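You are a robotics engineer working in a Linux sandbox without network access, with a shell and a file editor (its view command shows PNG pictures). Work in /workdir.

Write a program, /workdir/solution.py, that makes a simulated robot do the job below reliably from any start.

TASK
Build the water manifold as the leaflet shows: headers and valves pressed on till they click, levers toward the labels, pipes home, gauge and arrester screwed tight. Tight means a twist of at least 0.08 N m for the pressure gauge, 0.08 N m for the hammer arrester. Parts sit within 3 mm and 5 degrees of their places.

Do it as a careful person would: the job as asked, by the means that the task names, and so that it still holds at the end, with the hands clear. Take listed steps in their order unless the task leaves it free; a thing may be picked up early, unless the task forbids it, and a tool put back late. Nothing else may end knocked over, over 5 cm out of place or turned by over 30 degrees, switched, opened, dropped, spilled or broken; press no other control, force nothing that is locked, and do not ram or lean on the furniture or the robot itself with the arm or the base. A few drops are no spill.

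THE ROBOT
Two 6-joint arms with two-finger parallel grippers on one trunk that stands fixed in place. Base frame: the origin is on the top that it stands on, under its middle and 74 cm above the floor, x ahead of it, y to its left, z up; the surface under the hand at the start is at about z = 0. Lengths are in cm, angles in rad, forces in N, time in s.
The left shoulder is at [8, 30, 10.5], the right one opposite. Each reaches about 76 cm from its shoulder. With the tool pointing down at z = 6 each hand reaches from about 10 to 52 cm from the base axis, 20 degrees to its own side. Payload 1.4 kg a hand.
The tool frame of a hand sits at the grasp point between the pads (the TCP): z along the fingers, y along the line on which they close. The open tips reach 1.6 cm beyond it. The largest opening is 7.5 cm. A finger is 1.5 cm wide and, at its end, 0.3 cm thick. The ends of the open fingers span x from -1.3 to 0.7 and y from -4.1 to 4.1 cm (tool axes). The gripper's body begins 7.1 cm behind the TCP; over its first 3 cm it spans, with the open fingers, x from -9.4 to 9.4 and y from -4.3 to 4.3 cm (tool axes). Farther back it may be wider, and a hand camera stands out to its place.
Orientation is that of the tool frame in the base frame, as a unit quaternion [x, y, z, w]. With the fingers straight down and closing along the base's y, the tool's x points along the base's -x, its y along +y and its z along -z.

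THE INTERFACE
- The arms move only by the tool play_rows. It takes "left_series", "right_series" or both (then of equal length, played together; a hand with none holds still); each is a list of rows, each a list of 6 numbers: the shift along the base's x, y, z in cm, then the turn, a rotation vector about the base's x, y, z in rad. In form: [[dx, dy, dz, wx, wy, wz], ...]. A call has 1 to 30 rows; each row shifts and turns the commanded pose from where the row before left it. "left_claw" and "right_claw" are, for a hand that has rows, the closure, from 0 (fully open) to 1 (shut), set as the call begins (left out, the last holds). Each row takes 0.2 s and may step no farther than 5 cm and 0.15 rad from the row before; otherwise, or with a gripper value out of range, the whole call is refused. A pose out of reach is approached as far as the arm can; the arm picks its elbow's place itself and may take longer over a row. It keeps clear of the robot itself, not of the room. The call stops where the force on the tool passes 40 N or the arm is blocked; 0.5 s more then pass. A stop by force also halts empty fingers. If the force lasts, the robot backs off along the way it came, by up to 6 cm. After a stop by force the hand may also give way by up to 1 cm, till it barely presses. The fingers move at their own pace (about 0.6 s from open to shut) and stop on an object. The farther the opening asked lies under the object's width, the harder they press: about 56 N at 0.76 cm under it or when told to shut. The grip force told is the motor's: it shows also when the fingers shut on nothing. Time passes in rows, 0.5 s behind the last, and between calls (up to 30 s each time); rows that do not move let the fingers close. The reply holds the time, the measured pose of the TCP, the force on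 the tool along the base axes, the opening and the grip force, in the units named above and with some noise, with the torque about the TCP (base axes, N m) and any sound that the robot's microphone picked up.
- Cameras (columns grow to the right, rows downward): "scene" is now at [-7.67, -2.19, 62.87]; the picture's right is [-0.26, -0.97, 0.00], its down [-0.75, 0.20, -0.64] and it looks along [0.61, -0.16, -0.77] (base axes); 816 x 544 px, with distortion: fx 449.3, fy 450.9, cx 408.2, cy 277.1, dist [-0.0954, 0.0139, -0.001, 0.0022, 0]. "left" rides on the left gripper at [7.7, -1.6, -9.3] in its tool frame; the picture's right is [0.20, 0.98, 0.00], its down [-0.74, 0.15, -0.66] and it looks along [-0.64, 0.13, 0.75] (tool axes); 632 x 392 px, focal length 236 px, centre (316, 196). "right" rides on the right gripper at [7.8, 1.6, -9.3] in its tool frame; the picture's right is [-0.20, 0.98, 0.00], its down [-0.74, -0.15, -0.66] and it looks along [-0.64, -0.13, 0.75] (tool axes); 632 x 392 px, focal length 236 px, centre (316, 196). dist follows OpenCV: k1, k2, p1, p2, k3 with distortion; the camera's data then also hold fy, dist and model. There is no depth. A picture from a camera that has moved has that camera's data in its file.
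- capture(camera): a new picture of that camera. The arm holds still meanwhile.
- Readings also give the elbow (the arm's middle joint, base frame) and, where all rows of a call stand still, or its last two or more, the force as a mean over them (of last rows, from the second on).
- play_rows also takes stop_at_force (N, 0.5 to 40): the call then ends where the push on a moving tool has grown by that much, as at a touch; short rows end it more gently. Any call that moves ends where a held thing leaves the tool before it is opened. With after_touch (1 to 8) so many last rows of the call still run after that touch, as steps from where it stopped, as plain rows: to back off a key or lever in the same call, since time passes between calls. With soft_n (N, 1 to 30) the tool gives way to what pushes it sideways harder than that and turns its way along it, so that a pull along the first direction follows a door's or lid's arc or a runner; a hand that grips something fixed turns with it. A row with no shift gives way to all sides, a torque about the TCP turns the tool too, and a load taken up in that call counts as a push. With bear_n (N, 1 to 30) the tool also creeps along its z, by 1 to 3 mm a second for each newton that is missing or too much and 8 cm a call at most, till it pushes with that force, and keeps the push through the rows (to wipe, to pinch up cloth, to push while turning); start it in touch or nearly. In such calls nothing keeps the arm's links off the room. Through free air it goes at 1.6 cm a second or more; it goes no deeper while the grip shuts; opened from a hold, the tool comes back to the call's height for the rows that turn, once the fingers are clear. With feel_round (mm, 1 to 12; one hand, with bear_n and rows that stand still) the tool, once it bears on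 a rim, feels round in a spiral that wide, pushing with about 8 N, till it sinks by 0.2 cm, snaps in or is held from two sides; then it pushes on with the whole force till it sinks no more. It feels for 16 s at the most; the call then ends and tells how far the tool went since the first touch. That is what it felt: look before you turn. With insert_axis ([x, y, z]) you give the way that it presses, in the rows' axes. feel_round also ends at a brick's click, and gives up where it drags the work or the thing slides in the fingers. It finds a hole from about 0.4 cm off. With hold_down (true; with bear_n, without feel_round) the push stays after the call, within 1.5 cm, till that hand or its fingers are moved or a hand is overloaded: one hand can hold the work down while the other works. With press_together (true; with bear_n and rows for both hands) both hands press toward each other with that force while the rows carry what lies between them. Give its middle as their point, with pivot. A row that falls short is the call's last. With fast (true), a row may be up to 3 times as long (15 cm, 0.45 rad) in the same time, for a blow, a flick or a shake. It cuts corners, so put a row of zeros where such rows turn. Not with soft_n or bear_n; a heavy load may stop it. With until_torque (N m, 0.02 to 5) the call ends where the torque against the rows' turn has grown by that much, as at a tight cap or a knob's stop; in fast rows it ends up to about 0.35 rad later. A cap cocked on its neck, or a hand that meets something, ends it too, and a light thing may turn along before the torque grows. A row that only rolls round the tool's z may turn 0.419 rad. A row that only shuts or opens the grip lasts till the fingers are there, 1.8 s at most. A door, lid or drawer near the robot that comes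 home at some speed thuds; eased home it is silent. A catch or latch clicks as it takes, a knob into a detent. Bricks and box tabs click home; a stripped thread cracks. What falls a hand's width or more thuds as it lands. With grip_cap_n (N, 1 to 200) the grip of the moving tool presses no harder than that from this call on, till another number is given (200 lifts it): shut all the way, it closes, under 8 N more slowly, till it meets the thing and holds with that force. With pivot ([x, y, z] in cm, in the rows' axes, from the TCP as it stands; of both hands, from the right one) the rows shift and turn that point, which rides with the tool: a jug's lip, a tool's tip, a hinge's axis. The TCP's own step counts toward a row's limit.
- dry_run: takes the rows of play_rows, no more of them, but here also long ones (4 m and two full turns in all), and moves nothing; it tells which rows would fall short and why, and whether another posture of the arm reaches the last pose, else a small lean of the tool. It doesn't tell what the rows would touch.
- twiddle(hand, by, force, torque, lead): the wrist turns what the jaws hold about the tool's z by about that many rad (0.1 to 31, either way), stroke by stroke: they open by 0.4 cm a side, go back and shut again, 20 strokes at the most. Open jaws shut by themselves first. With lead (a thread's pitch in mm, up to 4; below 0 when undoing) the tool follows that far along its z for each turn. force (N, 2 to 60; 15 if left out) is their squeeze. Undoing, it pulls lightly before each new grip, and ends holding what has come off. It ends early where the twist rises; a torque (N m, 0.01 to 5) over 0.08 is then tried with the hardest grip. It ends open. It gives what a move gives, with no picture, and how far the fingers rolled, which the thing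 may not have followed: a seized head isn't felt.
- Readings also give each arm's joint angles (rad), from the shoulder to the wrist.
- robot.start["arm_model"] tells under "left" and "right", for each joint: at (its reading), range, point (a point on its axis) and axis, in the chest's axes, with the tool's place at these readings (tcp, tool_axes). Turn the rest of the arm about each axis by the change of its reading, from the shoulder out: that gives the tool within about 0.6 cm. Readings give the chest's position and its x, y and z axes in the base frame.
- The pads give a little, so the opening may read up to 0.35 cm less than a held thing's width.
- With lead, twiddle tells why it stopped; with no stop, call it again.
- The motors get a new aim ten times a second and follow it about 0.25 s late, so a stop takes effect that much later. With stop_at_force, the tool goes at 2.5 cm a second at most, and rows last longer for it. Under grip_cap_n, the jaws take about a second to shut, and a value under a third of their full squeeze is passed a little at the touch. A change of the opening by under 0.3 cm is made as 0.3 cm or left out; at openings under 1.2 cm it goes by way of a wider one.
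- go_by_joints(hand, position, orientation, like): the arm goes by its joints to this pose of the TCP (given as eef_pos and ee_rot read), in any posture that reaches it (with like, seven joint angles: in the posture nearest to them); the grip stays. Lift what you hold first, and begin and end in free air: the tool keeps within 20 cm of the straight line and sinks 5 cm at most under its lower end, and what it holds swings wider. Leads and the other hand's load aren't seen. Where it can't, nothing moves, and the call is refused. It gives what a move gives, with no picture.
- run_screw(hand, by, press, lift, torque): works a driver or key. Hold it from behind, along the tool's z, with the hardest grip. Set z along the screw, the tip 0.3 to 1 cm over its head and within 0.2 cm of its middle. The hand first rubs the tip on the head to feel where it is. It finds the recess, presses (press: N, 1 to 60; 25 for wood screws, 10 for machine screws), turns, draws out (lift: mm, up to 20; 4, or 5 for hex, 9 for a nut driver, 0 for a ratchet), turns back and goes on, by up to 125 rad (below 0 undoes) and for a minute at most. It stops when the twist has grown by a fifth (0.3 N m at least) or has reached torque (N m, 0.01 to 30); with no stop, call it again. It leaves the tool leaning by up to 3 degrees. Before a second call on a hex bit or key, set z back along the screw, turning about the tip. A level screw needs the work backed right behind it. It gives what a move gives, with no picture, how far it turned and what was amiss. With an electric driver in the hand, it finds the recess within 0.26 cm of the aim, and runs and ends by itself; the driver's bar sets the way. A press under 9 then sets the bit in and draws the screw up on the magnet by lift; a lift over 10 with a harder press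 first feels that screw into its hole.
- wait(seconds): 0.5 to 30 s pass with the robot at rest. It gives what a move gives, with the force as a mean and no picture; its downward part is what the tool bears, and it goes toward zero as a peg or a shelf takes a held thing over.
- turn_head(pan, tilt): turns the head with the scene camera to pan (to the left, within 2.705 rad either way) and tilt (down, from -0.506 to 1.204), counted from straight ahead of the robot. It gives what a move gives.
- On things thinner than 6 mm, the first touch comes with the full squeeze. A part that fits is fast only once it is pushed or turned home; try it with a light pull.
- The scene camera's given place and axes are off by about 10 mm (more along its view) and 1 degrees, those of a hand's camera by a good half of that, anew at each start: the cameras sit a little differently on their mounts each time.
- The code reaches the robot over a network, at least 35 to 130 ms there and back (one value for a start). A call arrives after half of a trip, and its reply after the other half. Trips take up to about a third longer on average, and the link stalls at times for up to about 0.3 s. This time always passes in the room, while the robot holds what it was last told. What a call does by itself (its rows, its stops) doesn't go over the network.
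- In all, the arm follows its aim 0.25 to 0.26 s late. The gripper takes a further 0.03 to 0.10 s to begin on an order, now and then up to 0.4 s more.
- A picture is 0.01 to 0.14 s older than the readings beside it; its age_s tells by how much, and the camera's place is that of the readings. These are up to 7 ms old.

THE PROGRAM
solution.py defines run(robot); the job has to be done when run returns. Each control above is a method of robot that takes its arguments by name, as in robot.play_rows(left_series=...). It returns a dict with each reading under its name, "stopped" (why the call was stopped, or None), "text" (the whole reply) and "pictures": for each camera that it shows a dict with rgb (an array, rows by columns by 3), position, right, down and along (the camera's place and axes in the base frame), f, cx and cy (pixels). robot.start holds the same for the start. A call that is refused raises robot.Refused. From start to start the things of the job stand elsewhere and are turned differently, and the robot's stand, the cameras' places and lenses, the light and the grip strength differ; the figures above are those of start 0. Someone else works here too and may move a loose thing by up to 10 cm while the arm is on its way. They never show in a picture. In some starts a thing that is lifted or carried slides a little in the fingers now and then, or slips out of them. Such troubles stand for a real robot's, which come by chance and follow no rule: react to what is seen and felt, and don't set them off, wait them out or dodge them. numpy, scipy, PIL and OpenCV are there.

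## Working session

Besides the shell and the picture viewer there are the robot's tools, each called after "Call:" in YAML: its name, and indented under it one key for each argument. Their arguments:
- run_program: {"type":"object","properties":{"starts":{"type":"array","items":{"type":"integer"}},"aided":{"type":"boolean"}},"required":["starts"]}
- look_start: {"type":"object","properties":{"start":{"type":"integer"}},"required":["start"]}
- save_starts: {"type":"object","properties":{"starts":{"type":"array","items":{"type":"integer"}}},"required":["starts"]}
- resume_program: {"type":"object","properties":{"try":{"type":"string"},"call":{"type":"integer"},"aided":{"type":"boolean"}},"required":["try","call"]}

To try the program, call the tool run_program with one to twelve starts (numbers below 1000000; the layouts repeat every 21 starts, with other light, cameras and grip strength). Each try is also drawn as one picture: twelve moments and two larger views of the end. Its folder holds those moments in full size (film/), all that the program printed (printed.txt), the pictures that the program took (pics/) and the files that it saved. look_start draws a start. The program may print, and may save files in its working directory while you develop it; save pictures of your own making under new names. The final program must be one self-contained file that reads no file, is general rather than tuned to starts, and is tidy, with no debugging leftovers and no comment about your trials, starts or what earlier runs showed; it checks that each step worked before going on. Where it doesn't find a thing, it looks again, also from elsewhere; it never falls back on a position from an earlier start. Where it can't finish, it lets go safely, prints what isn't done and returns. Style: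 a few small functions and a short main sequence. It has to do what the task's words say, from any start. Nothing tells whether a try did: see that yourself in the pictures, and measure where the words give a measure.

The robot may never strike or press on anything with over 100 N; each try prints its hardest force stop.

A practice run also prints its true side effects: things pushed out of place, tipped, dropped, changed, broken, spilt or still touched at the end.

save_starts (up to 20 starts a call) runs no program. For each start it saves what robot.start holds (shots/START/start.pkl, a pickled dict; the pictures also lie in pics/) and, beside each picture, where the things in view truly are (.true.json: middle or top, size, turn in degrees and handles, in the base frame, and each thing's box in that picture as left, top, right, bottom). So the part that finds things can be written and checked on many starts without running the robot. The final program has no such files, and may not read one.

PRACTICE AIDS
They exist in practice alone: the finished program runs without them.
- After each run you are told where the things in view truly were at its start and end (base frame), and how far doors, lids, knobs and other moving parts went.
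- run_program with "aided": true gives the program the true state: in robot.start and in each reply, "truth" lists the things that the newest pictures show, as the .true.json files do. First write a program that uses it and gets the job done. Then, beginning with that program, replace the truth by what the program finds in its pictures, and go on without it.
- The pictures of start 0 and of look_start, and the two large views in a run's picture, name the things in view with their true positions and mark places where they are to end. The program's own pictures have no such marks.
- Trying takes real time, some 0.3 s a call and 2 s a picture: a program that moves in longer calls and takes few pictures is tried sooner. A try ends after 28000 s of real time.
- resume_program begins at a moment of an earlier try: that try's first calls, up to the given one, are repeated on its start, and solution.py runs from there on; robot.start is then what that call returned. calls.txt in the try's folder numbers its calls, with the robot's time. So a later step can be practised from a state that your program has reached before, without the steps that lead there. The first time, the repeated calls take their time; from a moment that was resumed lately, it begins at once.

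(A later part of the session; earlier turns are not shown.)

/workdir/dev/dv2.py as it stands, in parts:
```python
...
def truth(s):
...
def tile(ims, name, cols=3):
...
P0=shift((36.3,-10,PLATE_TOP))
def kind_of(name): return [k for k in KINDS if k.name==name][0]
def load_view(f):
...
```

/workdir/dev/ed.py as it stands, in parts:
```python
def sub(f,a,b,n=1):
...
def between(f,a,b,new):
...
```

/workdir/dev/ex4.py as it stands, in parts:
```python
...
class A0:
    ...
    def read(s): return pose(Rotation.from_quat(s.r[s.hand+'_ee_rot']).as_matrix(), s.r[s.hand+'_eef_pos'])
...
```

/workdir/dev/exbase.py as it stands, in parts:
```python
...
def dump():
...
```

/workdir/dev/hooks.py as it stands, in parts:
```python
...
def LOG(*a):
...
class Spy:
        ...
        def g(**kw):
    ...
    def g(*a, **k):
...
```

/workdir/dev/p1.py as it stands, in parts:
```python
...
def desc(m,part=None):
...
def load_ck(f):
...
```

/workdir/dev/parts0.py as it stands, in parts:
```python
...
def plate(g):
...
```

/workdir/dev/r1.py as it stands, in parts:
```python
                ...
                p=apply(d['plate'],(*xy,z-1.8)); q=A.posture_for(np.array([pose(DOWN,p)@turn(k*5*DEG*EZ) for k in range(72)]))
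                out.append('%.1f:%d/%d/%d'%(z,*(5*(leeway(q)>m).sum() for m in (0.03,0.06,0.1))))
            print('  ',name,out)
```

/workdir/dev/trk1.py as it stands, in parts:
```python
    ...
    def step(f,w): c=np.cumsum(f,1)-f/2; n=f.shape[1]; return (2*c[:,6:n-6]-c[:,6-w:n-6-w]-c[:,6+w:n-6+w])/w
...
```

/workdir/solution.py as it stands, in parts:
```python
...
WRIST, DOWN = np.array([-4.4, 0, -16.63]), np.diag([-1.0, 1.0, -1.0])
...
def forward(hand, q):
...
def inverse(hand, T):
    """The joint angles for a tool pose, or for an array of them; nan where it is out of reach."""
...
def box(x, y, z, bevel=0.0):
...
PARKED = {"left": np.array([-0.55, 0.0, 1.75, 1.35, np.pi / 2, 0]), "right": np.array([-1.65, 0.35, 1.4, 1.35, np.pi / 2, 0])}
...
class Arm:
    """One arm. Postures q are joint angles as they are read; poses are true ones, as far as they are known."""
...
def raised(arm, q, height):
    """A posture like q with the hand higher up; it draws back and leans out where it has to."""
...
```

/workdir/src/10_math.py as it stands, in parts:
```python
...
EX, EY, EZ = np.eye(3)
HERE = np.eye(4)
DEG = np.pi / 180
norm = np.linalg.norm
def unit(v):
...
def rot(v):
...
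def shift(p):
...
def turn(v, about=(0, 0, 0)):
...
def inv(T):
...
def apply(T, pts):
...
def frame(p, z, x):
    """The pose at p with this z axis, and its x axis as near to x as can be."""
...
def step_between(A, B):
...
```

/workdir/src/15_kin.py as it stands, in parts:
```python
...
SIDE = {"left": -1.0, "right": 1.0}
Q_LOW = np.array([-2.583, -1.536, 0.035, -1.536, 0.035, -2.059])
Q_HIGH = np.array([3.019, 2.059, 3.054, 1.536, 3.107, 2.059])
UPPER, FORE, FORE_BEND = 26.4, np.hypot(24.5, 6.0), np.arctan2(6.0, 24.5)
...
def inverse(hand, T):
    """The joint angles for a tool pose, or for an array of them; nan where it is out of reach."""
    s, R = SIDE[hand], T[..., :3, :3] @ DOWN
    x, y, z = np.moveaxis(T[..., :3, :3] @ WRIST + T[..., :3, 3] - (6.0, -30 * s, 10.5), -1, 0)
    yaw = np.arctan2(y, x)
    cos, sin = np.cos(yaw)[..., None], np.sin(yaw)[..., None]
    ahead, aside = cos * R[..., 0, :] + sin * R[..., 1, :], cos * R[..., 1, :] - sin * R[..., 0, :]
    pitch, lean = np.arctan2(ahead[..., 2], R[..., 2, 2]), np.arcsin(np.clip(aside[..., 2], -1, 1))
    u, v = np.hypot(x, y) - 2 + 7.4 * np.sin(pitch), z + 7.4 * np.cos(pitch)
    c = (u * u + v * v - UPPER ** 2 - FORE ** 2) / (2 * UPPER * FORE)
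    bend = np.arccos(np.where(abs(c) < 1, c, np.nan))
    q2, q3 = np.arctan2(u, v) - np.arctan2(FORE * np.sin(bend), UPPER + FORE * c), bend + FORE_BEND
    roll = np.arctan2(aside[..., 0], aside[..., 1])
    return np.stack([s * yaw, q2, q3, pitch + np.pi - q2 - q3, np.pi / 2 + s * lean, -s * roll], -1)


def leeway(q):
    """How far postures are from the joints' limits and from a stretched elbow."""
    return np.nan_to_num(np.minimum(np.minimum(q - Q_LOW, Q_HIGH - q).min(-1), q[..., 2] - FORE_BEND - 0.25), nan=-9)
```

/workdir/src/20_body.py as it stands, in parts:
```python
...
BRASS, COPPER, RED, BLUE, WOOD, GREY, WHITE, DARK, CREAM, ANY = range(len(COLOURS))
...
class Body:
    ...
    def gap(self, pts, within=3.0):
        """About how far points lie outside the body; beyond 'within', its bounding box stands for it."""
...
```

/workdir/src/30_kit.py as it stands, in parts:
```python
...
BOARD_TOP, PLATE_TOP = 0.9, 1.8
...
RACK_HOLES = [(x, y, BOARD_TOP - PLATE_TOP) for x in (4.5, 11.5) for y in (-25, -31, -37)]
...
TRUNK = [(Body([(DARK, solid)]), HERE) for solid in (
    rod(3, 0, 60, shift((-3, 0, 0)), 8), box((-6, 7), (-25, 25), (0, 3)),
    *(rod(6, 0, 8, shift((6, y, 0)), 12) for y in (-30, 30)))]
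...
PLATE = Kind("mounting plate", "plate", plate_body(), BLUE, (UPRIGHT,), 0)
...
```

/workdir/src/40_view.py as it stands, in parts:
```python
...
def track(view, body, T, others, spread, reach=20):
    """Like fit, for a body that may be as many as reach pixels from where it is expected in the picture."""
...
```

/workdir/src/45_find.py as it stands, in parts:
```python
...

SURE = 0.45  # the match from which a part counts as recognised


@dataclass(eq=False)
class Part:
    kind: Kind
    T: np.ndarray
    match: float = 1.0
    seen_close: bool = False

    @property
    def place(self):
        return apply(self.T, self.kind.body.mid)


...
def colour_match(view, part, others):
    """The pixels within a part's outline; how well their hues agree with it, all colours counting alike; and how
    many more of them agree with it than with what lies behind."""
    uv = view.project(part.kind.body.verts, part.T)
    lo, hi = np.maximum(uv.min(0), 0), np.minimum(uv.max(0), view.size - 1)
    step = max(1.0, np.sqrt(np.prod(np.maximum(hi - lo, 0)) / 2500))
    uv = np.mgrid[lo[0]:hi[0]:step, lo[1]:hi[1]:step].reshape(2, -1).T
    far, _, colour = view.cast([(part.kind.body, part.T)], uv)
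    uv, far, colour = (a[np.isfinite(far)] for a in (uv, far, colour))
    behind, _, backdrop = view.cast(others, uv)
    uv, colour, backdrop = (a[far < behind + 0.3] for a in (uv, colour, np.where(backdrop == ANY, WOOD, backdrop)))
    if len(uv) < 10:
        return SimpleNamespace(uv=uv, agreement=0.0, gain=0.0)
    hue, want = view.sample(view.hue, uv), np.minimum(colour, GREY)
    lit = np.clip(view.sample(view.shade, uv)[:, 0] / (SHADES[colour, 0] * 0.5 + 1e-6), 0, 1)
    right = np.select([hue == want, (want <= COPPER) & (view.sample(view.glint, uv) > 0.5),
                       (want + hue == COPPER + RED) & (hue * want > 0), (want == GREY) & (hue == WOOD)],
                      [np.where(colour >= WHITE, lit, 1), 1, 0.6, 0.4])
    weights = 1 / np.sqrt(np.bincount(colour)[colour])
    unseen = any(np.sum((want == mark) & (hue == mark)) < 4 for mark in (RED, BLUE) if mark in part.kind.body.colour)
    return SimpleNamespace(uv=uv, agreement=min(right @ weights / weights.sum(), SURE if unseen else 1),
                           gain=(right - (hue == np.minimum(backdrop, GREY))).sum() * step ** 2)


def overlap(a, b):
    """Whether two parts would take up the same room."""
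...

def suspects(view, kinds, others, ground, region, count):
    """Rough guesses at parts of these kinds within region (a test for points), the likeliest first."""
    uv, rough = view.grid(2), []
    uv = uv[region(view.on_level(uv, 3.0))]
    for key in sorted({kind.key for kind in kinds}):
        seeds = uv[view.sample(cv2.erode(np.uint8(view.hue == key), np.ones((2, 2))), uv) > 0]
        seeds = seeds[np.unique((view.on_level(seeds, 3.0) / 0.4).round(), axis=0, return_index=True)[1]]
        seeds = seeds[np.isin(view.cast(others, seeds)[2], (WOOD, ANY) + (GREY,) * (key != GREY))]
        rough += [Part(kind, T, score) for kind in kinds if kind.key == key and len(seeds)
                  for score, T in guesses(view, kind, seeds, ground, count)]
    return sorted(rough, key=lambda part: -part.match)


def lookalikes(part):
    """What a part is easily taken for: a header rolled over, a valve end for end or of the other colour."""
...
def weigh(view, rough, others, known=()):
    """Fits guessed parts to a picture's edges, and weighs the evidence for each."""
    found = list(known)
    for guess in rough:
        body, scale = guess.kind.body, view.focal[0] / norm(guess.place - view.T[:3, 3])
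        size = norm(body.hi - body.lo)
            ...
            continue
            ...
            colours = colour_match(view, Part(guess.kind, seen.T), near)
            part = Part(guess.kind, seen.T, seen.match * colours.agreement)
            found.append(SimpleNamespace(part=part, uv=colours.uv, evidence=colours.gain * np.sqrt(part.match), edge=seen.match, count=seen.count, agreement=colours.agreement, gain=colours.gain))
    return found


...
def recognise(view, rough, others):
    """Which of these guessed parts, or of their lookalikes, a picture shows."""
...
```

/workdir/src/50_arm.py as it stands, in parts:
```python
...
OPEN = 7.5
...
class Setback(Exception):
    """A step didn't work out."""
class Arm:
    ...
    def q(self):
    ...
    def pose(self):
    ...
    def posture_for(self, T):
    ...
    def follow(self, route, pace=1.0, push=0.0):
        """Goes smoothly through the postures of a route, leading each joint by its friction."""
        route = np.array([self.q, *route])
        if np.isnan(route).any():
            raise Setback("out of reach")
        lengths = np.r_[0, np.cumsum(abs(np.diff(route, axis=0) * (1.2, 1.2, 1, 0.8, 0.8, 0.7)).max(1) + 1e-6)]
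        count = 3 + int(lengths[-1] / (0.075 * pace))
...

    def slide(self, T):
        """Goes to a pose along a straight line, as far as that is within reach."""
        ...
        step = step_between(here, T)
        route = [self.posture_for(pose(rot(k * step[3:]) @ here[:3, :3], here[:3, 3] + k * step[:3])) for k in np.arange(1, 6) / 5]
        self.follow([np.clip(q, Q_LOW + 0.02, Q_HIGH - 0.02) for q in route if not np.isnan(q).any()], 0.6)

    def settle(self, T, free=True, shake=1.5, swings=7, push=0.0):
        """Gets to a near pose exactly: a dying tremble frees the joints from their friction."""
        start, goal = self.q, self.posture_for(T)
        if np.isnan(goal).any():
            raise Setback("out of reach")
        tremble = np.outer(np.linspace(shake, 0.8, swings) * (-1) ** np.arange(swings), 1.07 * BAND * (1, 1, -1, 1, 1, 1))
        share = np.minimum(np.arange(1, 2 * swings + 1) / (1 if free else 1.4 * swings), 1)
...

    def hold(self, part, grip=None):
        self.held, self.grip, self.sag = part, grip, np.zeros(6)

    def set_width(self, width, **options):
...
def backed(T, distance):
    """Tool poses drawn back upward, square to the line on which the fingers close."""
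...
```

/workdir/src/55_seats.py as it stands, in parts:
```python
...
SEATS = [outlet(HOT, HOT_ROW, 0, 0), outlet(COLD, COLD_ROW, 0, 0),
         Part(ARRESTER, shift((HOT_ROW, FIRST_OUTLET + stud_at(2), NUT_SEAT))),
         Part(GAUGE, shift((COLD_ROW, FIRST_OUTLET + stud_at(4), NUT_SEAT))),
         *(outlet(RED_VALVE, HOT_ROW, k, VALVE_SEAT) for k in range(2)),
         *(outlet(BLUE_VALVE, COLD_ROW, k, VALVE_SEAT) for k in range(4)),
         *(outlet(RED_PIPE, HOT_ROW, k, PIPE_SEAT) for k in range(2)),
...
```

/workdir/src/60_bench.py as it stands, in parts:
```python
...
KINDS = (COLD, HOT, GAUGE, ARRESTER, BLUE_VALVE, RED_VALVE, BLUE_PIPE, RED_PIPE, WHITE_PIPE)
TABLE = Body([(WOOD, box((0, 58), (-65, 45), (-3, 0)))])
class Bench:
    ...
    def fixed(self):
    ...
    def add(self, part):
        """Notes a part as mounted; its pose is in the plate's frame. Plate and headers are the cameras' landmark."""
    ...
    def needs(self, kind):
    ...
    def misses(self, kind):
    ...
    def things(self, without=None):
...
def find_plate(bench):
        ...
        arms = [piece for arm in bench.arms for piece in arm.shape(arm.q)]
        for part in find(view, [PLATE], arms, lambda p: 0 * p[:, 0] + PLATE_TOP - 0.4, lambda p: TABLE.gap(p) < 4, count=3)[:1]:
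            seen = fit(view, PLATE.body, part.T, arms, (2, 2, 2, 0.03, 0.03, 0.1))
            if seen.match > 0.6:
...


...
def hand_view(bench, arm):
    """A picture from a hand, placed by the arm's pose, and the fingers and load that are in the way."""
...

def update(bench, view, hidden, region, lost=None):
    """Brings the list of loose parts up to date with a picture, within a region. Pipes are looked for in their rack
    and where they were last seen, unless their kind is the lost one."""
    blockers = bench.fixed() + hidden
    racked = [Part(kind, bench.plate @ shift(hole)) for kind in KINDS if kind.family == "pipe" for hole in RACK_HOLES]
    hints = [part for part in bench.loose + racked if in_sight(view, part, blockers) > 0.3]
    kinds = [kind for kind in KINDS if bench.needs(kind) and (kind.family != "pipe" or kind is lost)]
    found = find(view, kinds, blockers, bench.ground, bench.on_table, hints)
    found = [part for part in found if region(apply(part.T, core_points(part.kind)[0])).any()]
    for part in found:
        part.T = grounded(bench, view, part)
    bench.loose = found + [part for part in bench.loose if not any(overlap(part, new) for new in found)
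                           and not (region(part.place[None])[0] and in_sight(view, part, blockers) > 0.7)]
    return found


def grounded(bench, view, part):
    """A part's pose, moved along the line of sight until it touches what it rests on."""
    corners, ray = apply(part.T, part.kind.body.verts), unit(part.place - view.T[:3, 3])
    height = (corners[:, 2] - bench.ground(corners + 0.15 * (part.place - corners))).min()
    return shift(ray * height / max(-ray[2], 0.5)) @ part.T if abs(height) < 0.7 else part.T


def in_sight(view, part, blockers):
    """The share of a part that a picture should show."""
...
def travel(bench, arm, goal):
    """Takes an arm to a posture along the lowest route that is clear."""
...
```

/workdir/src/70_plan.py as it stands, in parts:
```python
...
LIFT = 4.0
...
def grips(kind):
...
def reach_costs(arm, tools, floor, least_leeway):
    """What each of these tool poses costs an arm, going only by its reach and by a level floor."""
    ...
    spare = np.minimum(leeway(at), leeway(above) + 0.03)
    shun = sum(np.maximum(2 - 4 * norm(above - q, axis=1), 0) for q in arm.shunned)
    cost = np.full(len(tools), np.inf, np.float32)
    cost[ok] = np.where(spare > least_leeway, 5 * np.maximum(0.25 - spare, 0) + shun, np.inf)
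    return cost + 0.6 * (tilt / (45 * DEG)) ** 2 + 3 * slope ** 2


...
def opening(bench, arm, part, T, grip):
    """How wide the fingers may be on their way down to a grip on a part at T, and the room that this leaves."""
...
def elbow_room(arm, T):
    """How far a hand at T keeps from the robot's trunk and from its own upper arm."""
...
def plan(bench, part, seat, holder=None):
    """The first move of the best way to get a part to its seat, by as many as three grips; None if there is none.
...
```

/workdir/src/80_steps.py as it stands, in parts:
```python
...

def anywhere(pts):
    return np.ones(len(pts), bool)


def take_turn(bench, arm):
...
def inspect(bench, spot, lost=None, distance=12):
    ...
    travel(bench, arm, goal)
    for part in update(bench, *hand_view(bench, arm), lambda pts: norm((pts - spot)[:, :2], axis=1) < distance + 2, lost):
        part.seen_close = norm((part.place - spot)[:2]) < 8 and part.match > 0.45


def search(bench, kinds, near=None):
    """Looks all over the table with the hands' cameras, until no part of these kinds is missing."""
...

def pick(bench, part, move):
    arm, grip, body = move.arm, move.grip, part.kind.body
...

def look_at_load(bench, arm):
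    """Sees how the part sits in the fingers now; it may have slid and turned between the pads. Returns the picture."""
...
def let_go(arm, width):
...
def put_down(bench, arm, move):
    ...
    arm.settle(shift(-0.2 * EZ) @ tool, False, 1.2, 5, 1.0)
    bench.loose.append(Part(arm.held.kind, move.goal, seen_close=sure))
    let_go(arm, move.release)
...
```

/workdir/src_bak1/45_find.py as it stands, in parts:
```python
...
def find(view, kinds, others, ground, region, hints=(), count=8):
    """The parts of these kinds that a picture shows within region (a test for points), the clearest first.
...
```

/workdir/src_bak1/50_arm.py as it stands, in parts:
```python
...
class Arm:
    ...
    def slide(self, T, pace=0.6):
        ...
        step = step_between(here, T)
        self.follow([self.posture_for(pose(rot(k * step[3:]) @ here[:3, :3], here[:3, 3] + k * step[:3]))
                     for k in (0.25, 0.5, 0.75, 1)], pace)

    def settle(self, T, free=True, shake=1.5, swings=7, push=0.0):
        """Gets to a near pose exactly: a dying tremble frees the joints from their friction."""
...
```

View /workdir/v/a.png

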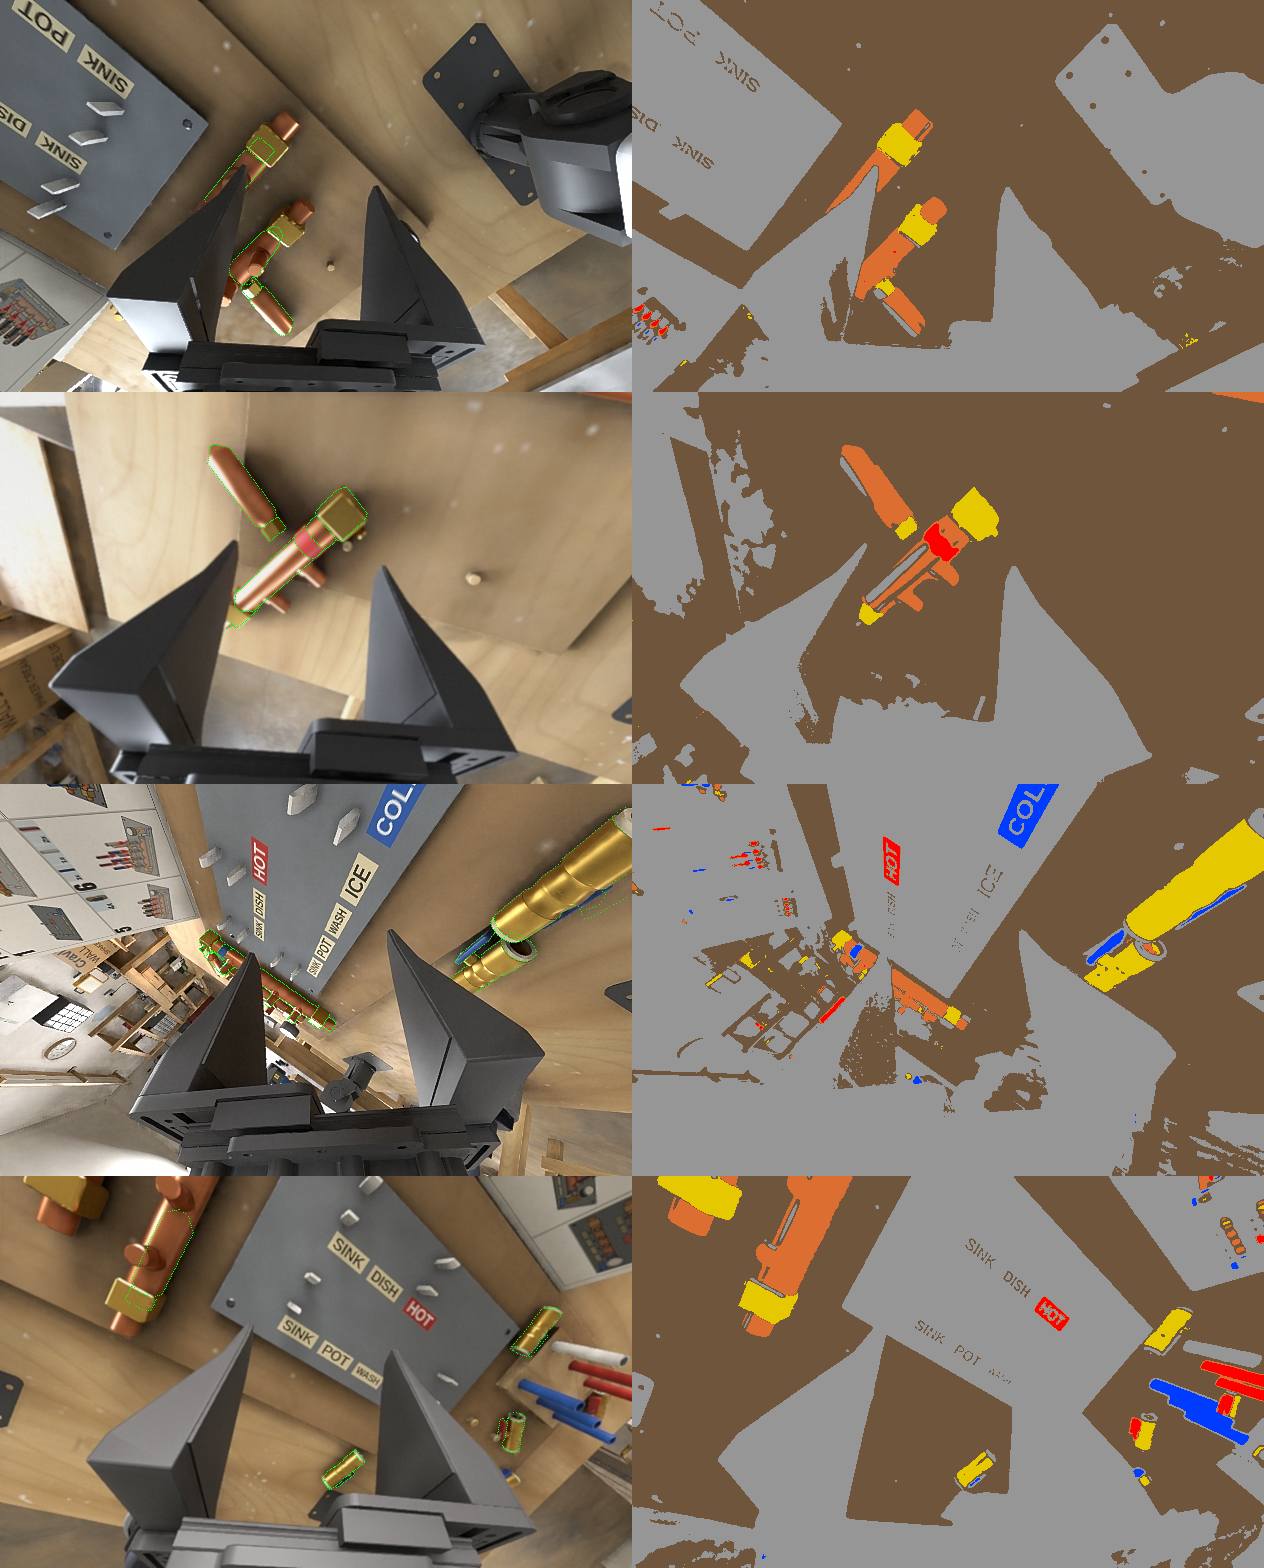

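```bash
cd /workdir; python3 - <<'E'
exec(open('dev/ed.py').read())
f='src/45_find.py'
sub(f,'''SURE = 0.45  # the match from which a part counts as recognised


@dataclass(eq=False)
class Part:
    kind: Kind
    T: np.ndarray
    match: float = 1.0
    seen_close: bool = False
''','''@dataclass(eq=False)
class Part:
    kind: Kind
    T: np.ndarray
    match: float = 1.0
    sure: bool = False  # seen clearly and from close by
''')
sub(f,'''agreement=min(right @ weights / weights.sum(), SURE if unseen else 1),
''','''agreement=right @ weights / weights.sum() * (0.8 if unseen else 1), unseen=unseen,
''')
sub(f,'agreement=0.0, gain=0.0','agreement=0.0, unseen=True, gain=0.0')
sub(f,'''            part = Part(guess.kind, seen.T, seen.match * colours.agreement)
            found.append(SimpleNamespace(part=part, uv=colours.uv, evidence=colours.gain * np.sqrt(part.match), edge=seen.match, count=seen.count, agreement=colours.agreement, gain=colours.gain))
''','''            match = seen.match * colours.agreement
            part = Part(guess.kind, seen.T, match, match > 0.45 and scale > 8 and not colours.unseen)
            found.append(SimpleNamespace(part=part, uv=colours.uv, evidence=colours.gain * np.sqrt(match) * (1 + 0.05 * guess.sure)))
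''')
f='src/15_kin.py'
sub(f,'; nan where it is out of reach."""','; a stretched arm where it is out of reach."""')
sub(f,'''    c = (u * u + v * v - UPPER ** 2 - FORE ** 2) / (2 * UPPER * FORE)
    bend = np.arccos(np.where(abs(c) < 1, c, np.nan))
''','''    c = np.clip((u * u + v * v - UPPER ** 2 - FORE ** 2) / (2 * UPPER * FORE), -1, 1)
    bend = np.arccos(c)
''')
sub(f,'return np.nan_to_num(np.minimum(np.minimum(q - Q_LOW, Q_HIGH - q).min(-1), q[..., 2] - FORE_BEND - 0.25), nan=-9)','return np.minimum(np.minimum(q - Q_LOW, Q_HIGH - q).min(-1), q[..., 2] - FORE_BEND - 0.25)')
f='src/50_arm.py'
sub(f,'''        route = np.array([self.q, *route])
        if np.isnan(route).any():
            raise Setback("out of reach")
''','''        route = np.array([self.q, *np.clip(route, Q_LOW + 0.02, Q_HIGH - 0.02)])
''')
between(f,'        route = [self.posture_for(pose(rot(k','    def settle','''        self.follow([self.posture_for(pose(rot(k * step[3:]) @ here[:3, :3], here[:3, 3] + k * step[:3]))
                     for k in (0.2, 0.4, 0.6, 0.8, 1)], 0.6)

''')
sub(f,'''        if np.isnan(goal).any():
            raise Setback("out of reach")
''','''        if leeway(goal) < -0.05:
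            raise Setback("out of reach")
''')
sub(f,'''    def hold(self''','''    def arrive(self, T, within):
        """Settles at a pose in free air, again if it misses."""
        for _ in range(4):
            self.settle(T, True, 1.2, 4)
            if norm((self.pose - T)[:3, 3]) < within:
                return
        raise Setback("the %s hand doesn't get to its place" % self.hand)

    def hold(self''')
f='src/60_bench.py'
between(f,'def update(','def grounded','''def update(bench, view, hidden, region, lost=None):
    """Brings the list of loose parts up to date with a picture, within a region. Pipes are looked for in their rack
    and where they were last seen, unless their kind is the lost one."""
    blockers = bench.fixed() + hidden
    racked = [Part(kind, bench.plate @ shift(hole)) for kind in KINDS if kind.family == "pipe" for hole in RACK_HOLES]
    hints = [part for part in bench.loose + racked if in_sight(view, part, blockers) > 0.5]
    unseen = [part for part in bench.loose if part not in hints]
    others = blockers + [(part.kind.body, part.T) for part in unseen]
    kinds = [kind for kind in KINDS if bench.needs(kind) and (kind.family != "pipe" or kind is lost)]
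    found = recognise(view, hints + suspects(view, kinds, others, bench.ground, bench.on_table), others)
    found = [replace(part, T=grounded(bench, view, part)) for part in found if bench.needs(part.kind) and region(part.place)
             and in_sight(view, part, blockers) > 0.4 and not any(overlap(part, other) for other in unseen)]

    def gone(part):
        return region(part.place) and in_sight(view, part, others[:len(blockers)]) > 0.7 and (
            norm(part.place - view.T[:3, 3]) < 27 or colour_match(view, part, blockers).agreement < 0.3)

    bench.loose = found + [part for part in bench.loose if not any(overlap(part, new) for new in found) and not gone(part)]
    return found


''')
sub(f,'others[:len(blockers)]','blockers')
sub(f,'''        for part in find(view, [PLATE], arms, lambda p: 0 * p[:, 0] + PLATE_TOP - 0.4, lambda p: TABLE.gap(p) < 4, count=3)[:1]:
''','''        rough = suspects(view, [PLATE], arms, lambda p: 0 * p[:, 0] + PLATE_TOP - 0.4, lambda p: TABLE.gap(p) < 4, 3)
        for part in sorted((f.part for f in weigh(view, rough, arms)), key=lambda p: -p.match)[:1]:
''')
sub('src/45_find.py','def suspects(view, kinds, others, ground, region, count):','def suspects(view, kinds, others, ground, region, count=8):')
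f='src/80_steps.py'
sub(f,'''def anywhere(pts):
    return np.ones(len(pts), bool)
''','''def anywhere(point):
    return True
''')
sub(f,'''    for part in update(bench, *hand_view(bench, arm), lambda pts: norm((pts - spot)[:, :2], axis=1) < distance + 2, lost):
        part.seen_close = norm((part.place - spot)[:2]) < 8 and part.match > 0.45
''','''    for part in update(bench, *hand_view(bench, arm), lambda point: norm((point - spot)[:2]) < distance + 3, lost):
        part.sure &= norm((part.place - spot)[:2]) < 8
''')
between(f,'def pick(','def look_at_load','''def check_before_grip(bench, arm, part, move):
    """Looks at a part from just above its grip, and corrects its pose."""
    view, hand = hand_view(bench, arm)
    others, handle = bench.things(part) + hand, shift(move.grip.middle)
    seen = track(view, part.kind.body, move.start, others, (0.5, 0.5, 0.05, 0.03, 0.03, 0.1))
    moved = step_between(move.start @ handle, seen.T @ handle)
    LOG("  pre", seen.match, moved[:3], moved[3:] / DEG)
    if seen.match < 0.45 or norm(moved[:3]) > 1.2 or norm(moved[3:]) > 0.25:
        raise Setback("the %s isn't where it was" % part.kind.name)
    part.T = seen.T
    for rival in recognise(view, [replace(part, sure=True)], others)[:1]:
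        if rival.kind is not part.kind or norm(step_between(part.T, rival.T)[3:]) > 1:
            bench.loose[bench.loose.index(part)] = replace(rival, T=grounded(bench, view, rival))
            raise Setback("the %s isn't what it seemed" % part.kind.name)


def pick(bench, part, move):
    arm, grip = move.arm, move.grip
    take_turn(bench, arm)
    arm.set_width(move.width)
    above, part.sure = arm.posture_for(backed(move.start @ grip.T, LIFT)), False
    travel(bench, arm, above)
    arm.shunned.append(above)
    check_before_grip(bench, arm, part, move)
    tool = part.T @ grip.T
    arm.arrive(backed(tool, LIFT - 0.5), 0.3)
    try:
        arm.slide(backed(tool, 0.5))
        arm.settle(tool, False, 1.2, 4)
        if norm((arm.pose - tool)[:3, 3]) > 0.7:
            raise Setback("something is in the fingers' way")
        arm.set_width(0)
        if abs(arm.width - grip.width + 0.1) > 0.5:
            raise Setback("the fingers missed the %s" % part.kind.name)
    except Setback:
        let_go(arm, move.width)
        raise
    off = step_between(HERE, inv(arm.pose) @ tool)
    bench.loose.remove(part)
    arm.shunned.pop()
    arm.hold(Part(part.kind, shift(off[:3] * (1, 0, 1)) @ turn(off[4] * EY) @ inv(grip.T)), grip)
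    arm.slide(backed(arm.pose, LIFT))


''')
sub(f,'seen_close=sure','sure=sure')
sub('src/90_main.py','seen_close','sure',0); sub('dev/hooks.py','seen_close','sure',0)
sub('src/70_plan.py','''    shun = sum(''','''    stretch = np.maximum(norm(tools[ok, :2, 3] - (6, -30 * SIDE[arm.hand]), axis=1) - 50, 0) / 4
    shun = sum(''')
sub('src/70_plan.py','0) + shun, np.inf)','0) + stretch + shun, np.inf)')
E
cat > dev/t9.py <<'E'
exec(open('/workdir/dev/dv2.py').read())
# pre-grasp lookalike check on recorded pre-grasp views
import re
for d in sorted(glob.glob('/workdir/runs/016*')):
    for l in open(d+'/log.txt'):
        m=re.search(r'p(\d+) +pre ',l)
        if not m: continue
        L=load_view(d+'/view%03d.pkl'%int(m[1])); b,v=L.b,L.v; c=apply(L.arm.pose,(0,0,3))
        part=min(b.loose,key=lambda p:p.kind.body.gap(apply(inv(p.T),c[None]),10)[0]); others=b.things(part)+L.hid
        T=track(v,part.kind.body,part.T,others,(0.5,0.5,0.05,0.03,0.03,0.1)).T; p=Part(part.kind,T)
        print(d[-6:],m[1],part.kind.name[:10],[(f.part.kind.name[:3],int(norm(step_between(T,f.part.T)[3:])/DEG),round(float(f.part.match),2),int(f.evidence)) for f in weigh(v,[p]+lookalikes(p),others)])
E
python3 dev/t9.py
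```

```text
start1 33 hot water  [('hot', 0, 0.8, 10634), ('hot', 89, 0.38, 5687), ('hot', 90, 0.33, 5200)]
start1 41 cold water [('col', 0, 0.51, 8444), ('col', 89, 0.18, 3493), ('col', 89, 0.16, 3276)]
start1 50 hammer arr [('ham', 0, 0.66, 3381)]
start1 53 hammer arr [('ham', 3, 0.65, 2737)]
start1 56 hammer arr [('ham', 1, 0.84, 4070)]
start1 66 pressure g [('pre', 2, 0.62, 1310)]
start1 75 red lever  [('red', 3, 0.75, 2346), ('blu', 2, 0.35, 1350), ('blu', 179, 0.36, 1219), ('red', 179, 0.51, 1521)]
start1 78 red lever  [('red', 5, 0.8, 2895), ('blu', 1, 0.38, 1767), ('blu', 178, 0.39, 1593), ('red', 178, 0.52, 1940)]
start2 32 hot water  [('hot', 1, 0.53, 6924), ('hot', 89, 0.35, 4124), ('hot', 90, 0.67, 10251)]
```

```bash
cd /workdir; cat > dev/p3.py <<'E'
exec(open('/workdir/dev/p1.py').read().split("if __name__")[0])
from multiprocessing import Pool
def pose_from(t,k):
    yaw,tilt=t['yaw']*DEG,t['tilt']*DEG; h=lambda a:np.array([np.cos(a),np.sin(a),0])
    if k.family=='header':
        R=rot(EZ*(yaw+np.pi/2))
        if t['tilt']>45: R=R@rot(EY*-tilt)
    elif t['tilt']<20 or k.family in('gauge','pipe'): R=rot(EZ*(yaw+np.pi/2))@rot(EX*tilt)
    elif k.family=='arrester': R=frame((0,0,0),h(yaw+np.pi/2)*np.sin(tilt)+EZ*np.cos(tilt),EZ)[:3,:3]
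    else:
        def Rof(a):
            z=h(a)*np.sin(tilt)+EZ*np.cos(tilt); y=unit(-EZ+z*z[2]); return np.column_stack([np.cross(y,z),y,z])@rot(EZ*-15*DEG)
        def e(a): y=-Rof(a)[:,1]; return abs((np.arctan2(y[1],y[0])-yaw+np.pi)%(2*np.pi)-np.pi)
        R=Rof(min(np.arange(0,360,2)*DEG,key=e))
    return pose(R,np.array(t['centre'])-R@k.body.mid)
def layout(s):
    b=load_ck('/workdir/runs/016_start1/'+sorted(f for f in os.listdir('/workdir/runs/016_start1') if f.startswith('ck') and len(f)==8)[0]); b.plate=P0.copy(); b.mounted=[]; b.loose=[]
    for a in b.arms: a.bias=np.zeros(6); a.base=HERE; a.width=OPEN; a.shunned=[]
    for t in truth(s)+truth(s+21):
        if t['name'] in [k.name for k in KINDS] and all(norm(p.place-t['centre'])>0.8 for p in b.loose):
            k=kind_of(t['name']); b.loose.append(Part(k,pose_from(t,k)))
    return b
def sim(s,upto=10,out=None):
    b=layout(s); out=[]; n=0; cpu=time.process_time()
    for seat in SEATS[:upto]:
        c=[p for p in b.loose if p.kind is seat.kind]
        if not c: b.add(seat); continue
        for part in c:
            m=plan(b,part,seat)
            if m: break
        else: out.append('NONE %s %s'%(part.kind.name[:6],part.place.round(0)))
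        if m:
            n+=m.steps
            if m.cost>2.2 or '-v' in sys.argv: out.append('%s %s %s'%(part.kind.name[:6],part.place.round(0),desc(m)))
        b.loose.remove(part); b.add(seat)
    return '%d grips %d cpu %.0f: '%(s,n,time.process_time()-cpu)+'; '.join(out)
if __name__=='__main__':
    with Pool(2) as P:
        for r in P.imap(sim,[int(a) for a in sys.argv[1:] if a[0]!='-'] or range(21)): print(r)
E
python3 - <<'E'
import sys; sys.argv=['x']
exec(open('/workdir/dev/p3.py').read().split("if __name__")[0])
for s in (1,2):
    import re
    d='/workdir/runs/016_start%d/'%s; b=load_ck(d+sorted(f for f in os.listdir(d) if f.startswith('ck') and len(f)==8)[0]); W=b.plate@inv(P0); L=layout(s)
    for p in L.loose:
        if p.kind.family in('valve','header'):
            q=min(b.loose,key=lambda q:norm(apply(W,p.place)-q.place)); print(s,p.kind.name[:5],p.place.round(0),int(norm(step_between(W@p.T,q.T)[3:])/DEG),end='; ')
E
echo; time python3 dev/p3.py
```

```text
0 grips 18 cpu 12: NONE red le [ 34. -41.   2.]
1 grips 19 cpu 14: NONE red le [ 47. -58.   1.]; NONE blue l [ 47. -31.   2.]
2 grips 21 cpu 11: NONE red le [ 46. -52.   2.]; blue l [ 17. -21.   2.] right steps 3 h[-0.5 -0.1  4.9] w5.4/5.4 tilt 5->10 to [23. 11.  2.] up0 cost 2.7
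3 grips 19 cpu 14: NONE blue l [ 24. -44.   2.]; NONE blue l [ 29. -47.   2.]
4 grips 19 cpu 8: NONE red le [ 54. -52.   2.]
5 grips 11 cpu 6: NONE hot wa [32. 22.  2.]; NONE red le [ 36. -37.   2.]; NONE red le [ 44. -55.   1.]; NONE blue l [ 31. -56.   1.]
6 grips 12 cpu 9: NONE red le [ 52. -35.   2.]; blue l [ 18. -25.   2.] left steps 2 h[-0.5 -0.1  4.9] w5.4/5.4 tilt 30->60 to [30. 20.  1.] up1 cost 3.4; NONE blue l [ 36. -33.   2.]; NONE blue l [ 26. -56.   1.]; NONE blue l [ 16. -17.   1.]
7 grips 12 cpu 8: NONE red le [ 51. -56.   1.]; NONE blue l [ 50. -20.   2.]; NONE blue l [ 18. -50.   1.]; NONE blue l [ 22. -37.   2.]
8 grips 17 cpu 8: NONE red le [ 35. -40.   2.]; NONE blue l [ 37. -34.   2.]
9 grips 14 cpu 8: NONE red le [ 38. -53.   2.]; NONE red le [ 53. -51.   2.]; blue l [ 18. -15.   2.] left steps 2 h[-0.5 -0.1  4.9] w5.4/5.4 tilt 31->60 to [30. 20.  1.] up1 cost 3.4; NONE blue l [ 36. -34.   2.]; NONE blue l [ 18. -25.   1.]
10 grips 12 cpu 9: NONE red le [ 52. -50.   2.]; NONE blue l [ 18. -51.   1.]; NONE blue l [ 15. -34.   1.]
11 grips 12 cpu 11: NONE red le [ 42. -57.   2.]; NONE red le [ 54. -44.   2.]; NONE blue l [ 50. -22.   2.]; NONE blue l [ 28. -48.   2.]
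12 grips 14 cpu 9: NONE hot wa [38. 33.  2.]; pressu [27. 24.  3.] right steps 1 h[0.  0.  3.5] w7.0/7.0 tilt 40->40 to [ 33. -24.   5.] up1 cost 2.5; NONE red le [ 52. -38.   2.]; blue l [ 20. -14.   2.] left steps 2 h[-0.5 -0.1  4.9] w5.4/5.4 tilt 30->60 to [30. 20.  1.] up1 cost 2.5; NONE blue l [ 34. -32.   2.]
13 grips 10 cpu 9: NONE red le [ 38. -55.   2.]; blue l [ 23. -29.   2.] right steps 2 h[-0.5 -0.1  4.9] w4.4/5.4 tilt 30->60 to [23. -4.  1.] up1 cost 3.9; NONE blue l [ 34. -34.   2.]; NONE blue l [ 14. -33.   1.]; NONE blue l [ 19. -56.   1.]
14 grips 16 cpu 11: NONE hot wa [32. 29.  2.]; NONE red le [ 31. -51.   2.]; NONE blue l [ 50. -25.   2.]
15 grips 20 cpu 10: hot wa [40. 22.  2.] right steps 2 h[ 0.  -0.   4.6] w3.6/3.6 tilt 40->50 to [23. -7.  1.] up1 cost 3.9; NONE red le [ 35. -42.   2.]; blue l [ 22. -28.   2.] right steps 3 h[-0.5 -0.1  4.9] w4.4/5.4 tilt 11->10 to [ 22. -25.   2.] up0 cost 4.1
16 grips 8 cpu 10: NONE red le [ 45. -57.   2.]; NONE red le [ 34. -55.   1.]; NONE blue l [ 34. -31.   2.]; NONE blue l [ 17. -18.   1.]; NONE blue l [ 16. -30.   2.]
17 grips 16 cpu 7: NONE red le [ 38. -51.   2.]; NONE red le [ 44. -52.   2.]
18 grips 16 cpu 9: NONE red le [ 48. -56.   1.]; NONE red le [ 35. -48.   2.]; NONE blue l [ 37. -34.   2.]
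19 grips 15 cpu 13: NONE red le [ 53. -40.   2.]; NONE blue l [ 34. -32.   2.]; NONE blue l [ 20. -56.   1.]
20 grips 21 cpu 8: Traceback (most recent call last):
  File "<stdin>", line 2, in <module>
  File "<string>", line 1
    exec(open('/workdir/dev/p1.py').read().split("
                                                 ^
SyntaxError: unterminated string literal (detected at line 1)

real	1m47.637s
user	3m27.061s
sys	0m0.961s
```

```bash
cd /workdir; cat > dev/p4.py <<'E'
exec(open('/workdir/dev/p3.py').read().rsplit("if __name__",1)[0])
def top(b,marks=(),s=5,box=(5,60,-65,40)):
    x0,x1,y0,y1=box; im=np.full(((x1-x0)*s,(y1-y0)*s,3),255,np.uint8)
    px=lambda P:np.int32(np.c_[(y1-P[:,1])*s,(x1-P[:,0])*s])
    items=[(c,apply(T,p)) for body,T in b.things()[1:]+TRUNK[1:] for c,p in body.solids]
    for k,(c,P) in sorted(enumerate(items),key=lambda i:i[1][1][:,2].max()):
        col=(215,190,150) if k==0 else (200,200,200) if c==WHITE else PAL[c]
        cv2.fillConvexPoly(im,cv2.convexHull(px(P)),tuple(int(v) for v in col))
    for m in marks: cv2.circle(im,tuple(px(m[None])[0].tolist()),4*s,(255,0,255),1)
    return im
def why(s):
    b=layout(s); out=[]; marks=[]; im=b.loose[:]
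    for seat in SEATS[:10]:
        c=[p for p in b.loose if p.kind is seat.kind]
        if not c: b.add(seat); continue
        for part in c:
            m=plan(b,part,seat)
            if m: break
        else:
            marks.append(part.place); G=grips(part.kind); tools=part.T@np.array([g.T for g in G]); r=[]
            for arm in b.arms:
                c=reach_costs(arm,tools,apply(part.T,part.kind.body.verts)[:,2].min(),0.07); ok=np.nonzero(np.isfinite(c))[0]
                o=[k for k in ok if opening(b,arm,part,part.T,G[k])[0]]
                r.append('%d/%d/%d'%(len(ok),len(o),sum(elbow_room(arm,tools[k])>0 for k in o)))
            out.append('%s%s %s'%(part.kind.name[:3],part.place[:2].round(0),' '.join(r)))
        b.loose.remove(part); b.add(seat)
    b.loose=im; b.mounted=[]
    return s,out,top(b,marks,4)
if __name__=='__main__':
    ims=[]
    with Pool(2) as P:
        for s,o,im in P.imap(why,range(21)): print(s,'; '.join(o)); cv2.putText(im,str(s),(3,15),0,0.5,(0,0,0)); ims.append(im)
    tile(ims,'a',3)
E
python3 dev/p4.py
```

```text
0 red[ 34. -41.] 0/0/0 32/0/0
1 red[ 47. -58.] 0/0/0 0/0/0; blu[ 47. -31.] 0/0/0 8/0/0
2 red[ 46. -52.] 0/0/0 6/0/0
3 blu[ 24. -44.] 0/0/0 29/0/0; blu[ 29. -47.] 0/0/0 18/0/0
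4 red[ 54. -52.] 0/0/0 3/1/1
5 hot[32. 22.] 33/14/14 2/0/0; red[ 36. -37.] 0/0/0 30/0/0; red[ 44. -55.] 0/0/0 6/0/0; blu[ 31. -56.] 0/0/0 10/0/0
6 red[ 52. -35.] 0/0/0 25/0/0; blu[ 36. -33.] 0/0/0 30/0/0; blu[ 26. -56.] 0/0/0 12/0/0; blu[ 16. -17.] 5/0/0 25/0/0
7 red[ 51. -56.] 0/0/0 4/0/0; blu[ 50. -20.] 0/0/0 6/0/0; blu[ 18. -50.] 0/0/0 16/0/0; blu[ 22. -37.] 0/0/0 21/0/0
8 red[ 35. -40.] 0/0/0 10/0/0; blu[ 37. -34.] 0/0/0 32/0/0
9 red[ 38. -53.] 0/0/0 9/0/0; red[ 53. -51.] 0/0/0 2/0/0; blu[ 36. -34.] 0/0/0 15/0/0; blu[ 18. -25.] 2/0/0 26/0/0
10 red[ 52. -50.] 0/0/0 1/0/0; blu[ 18. -51.] 0/0/0 14/0/0; blu[ 15. -34.] 0/0/0 26/20/0
11 red[ 42. -57.] 0/0/0 21/1/1; red[ 54. -44.] 0/0/0 0/0/0; blu[ 50. -22.] 0/0/0 6/0/0; blu[ 28. -48.] 0/0/0 28/0/0
12 hot[38. 33.] 24/16/16 0/0/0; red[ 52. -38.] 0/0/0 25/0/0; blu[ 34. -32.] 0/0/0 26/0/0
13 red[ 38. -55.] 0/0/0 36/0/0; blu[ 34. -34.] 0/0/0 31/0/0; blu[ 14. -33.] 0/0/0 25/20/0; blu[ 19. -56.] 0/0/0 12/0/0
14 hot[32. 29.] 8/4/3 0/0/0; red[ 31. -51.] 0/0/0 17/0/0; blu[ 50. -25.] 0/0/0 6/0/0
15 red[ 35. -42.] 0/0/0 24/2/2
16 red[ 45. -57.] 0/0/0 28/0/0; red[ 34. -55.] 0/0/0 9/0/0; blu[ 34. -31.] 0/0/0 11/0/0; blu[ 17. -18.] 6/0/0 17/0/0; blu[ 16. -30.] 1/0/0 37/19/0
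17 red[ 38. -51.] 0/0/0 13/0/0; red[ 44. -52.] 0/0/0 8/0/0
18 red[ 48. -56.] 0/0/0 5/0/0; red[ 35. -48.] 0/0/0 32/0/0; blu[ 37. -34.] 0/0/0 32/0/0
19 red[ 53. -40.] 0/0/0 28/0/0; blu[ 34. -32.] 0/0/0 17/0/0; blu[ 20. -56.] 0/0/0 25/0/0
20 
```

View /workdir/v/a.png

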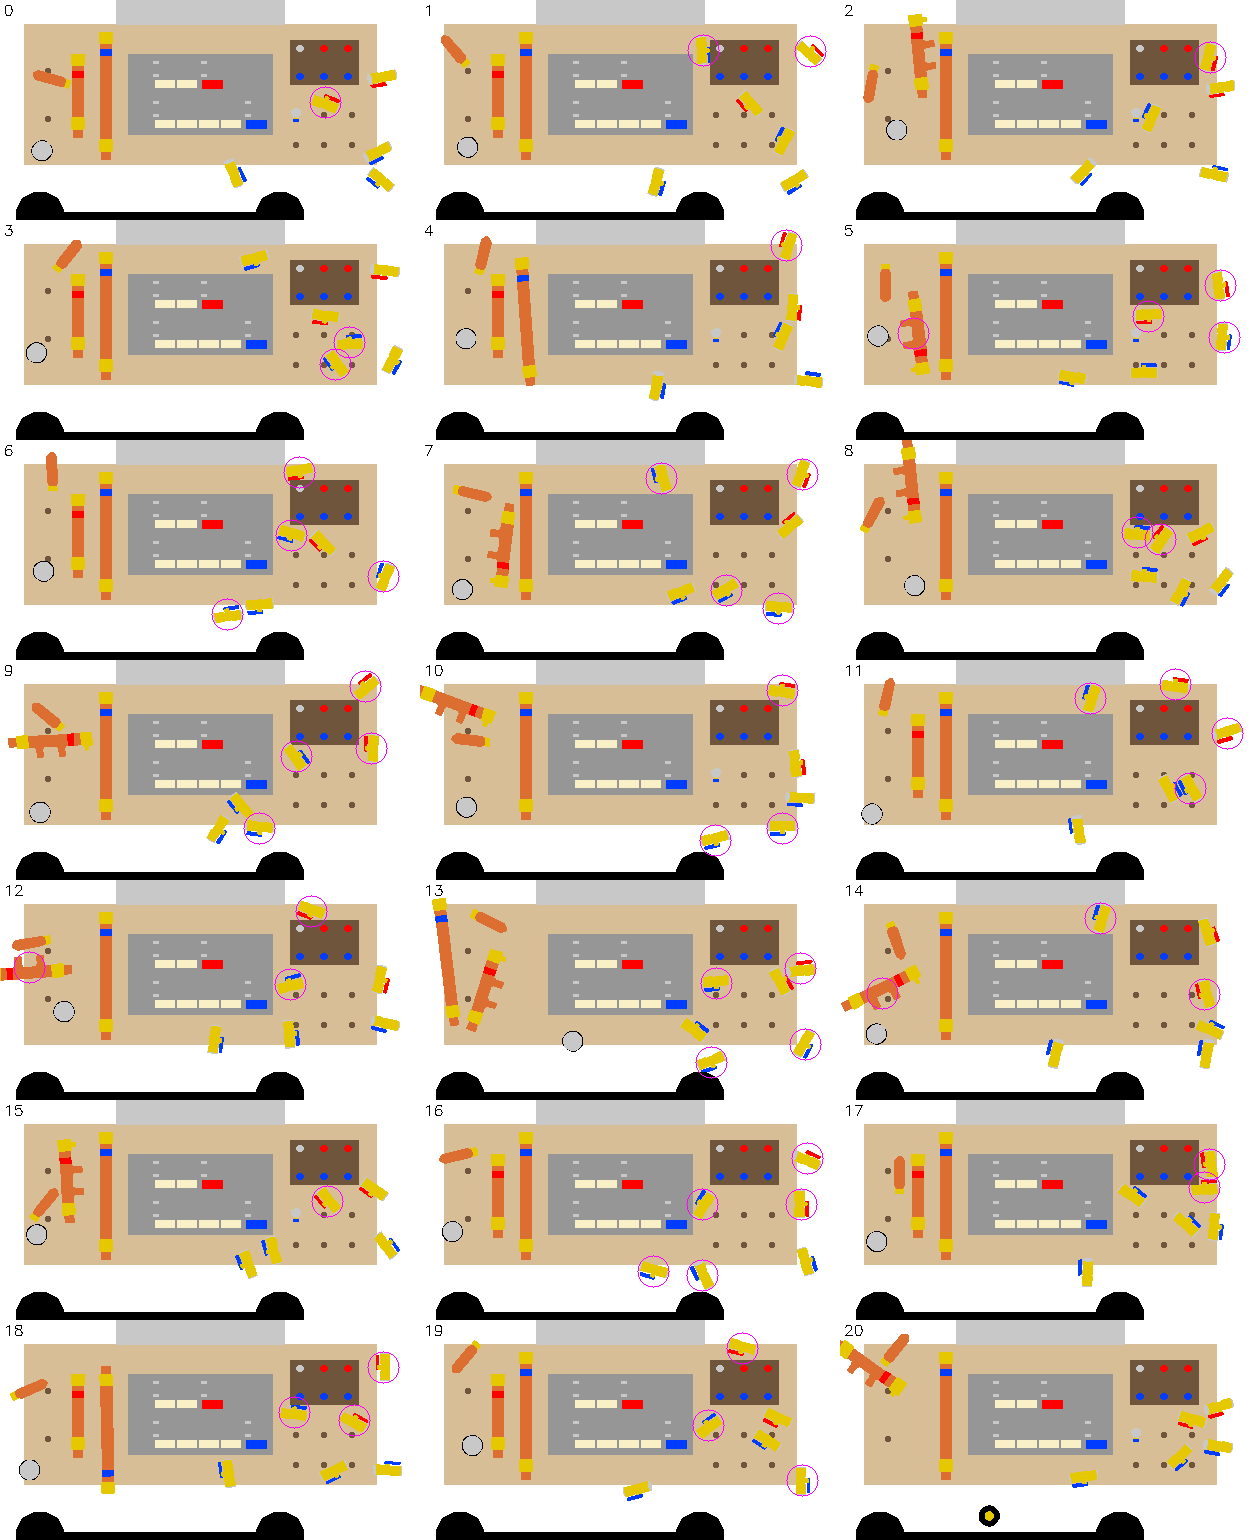

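```bash
cd /workdir; cat > dev/ex6.py <<'E'
import pickle
def run(robot):
    rng=np.random.default_rng(0); out=[]
    L,R=arms=[Arm(robot,h) for h in SIDE]
    def go(a,q): a.follow([raised(a,a.q,10),raised(a,q,6),q])
    go(L,PARKED['left'])
    def probe(a,goal):
        P=np.linspace(a.q,goal,25); T=[a.aim]+[forward(a.hand,q) for q in P[1:]]
        r=robot.dry_run(**{a.hand+'_series':[step_between(A,B).tolist() for A,B in zip(T,T[1:])]})
        out.append((a.hand,P,[x.q for x in arms],a.width,r['text']))
    def sample(a,box):
        while True:
            p=box(); lean=rot(rng.uniform(0,55)*DEG*rot(rng.uniform(0,6.3)*EZ)[0])
            q=inverse(a.hand,pose(lean@rot(rng.uniform(0,6.3)*EZ)@DOWN,p))
            if leeway(q)>0.05: return q
    go(R,inverse('right',pose(DOWN,(26,-30,16))))
    for w in (7.5,3.5):
        R.set_width(w)
        for i in range(120): probe(R,sample(R,lambda:(6,-30,rng.uniform(1.5,6))+rng.uniform(7,15)*rot(rng.uniform(-1.2,1.4)*EZ)[:,0]))
    for i in range(140): probe(R,sample(R,lambda:np.r_[rng.uniform(6,22),rng.uniform(-22,14),rng.uniform(1.5,14)]))
    for i in range(100): probe(R,sample(R,lambda:np.r_[rng.uniform(12,34),rng.uniform(12,34),rng.uniform(1.5,14)]))
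    pickle.dump(out,open('dry.pkl','wb')); print(out[0][-1][-300:])
E
cat src/{10,15,20,30,40,45,50,55,60}*.py dev/ex6.py > solution.py; python3 -m py_compile solution.py
```

```text
(no output)
```

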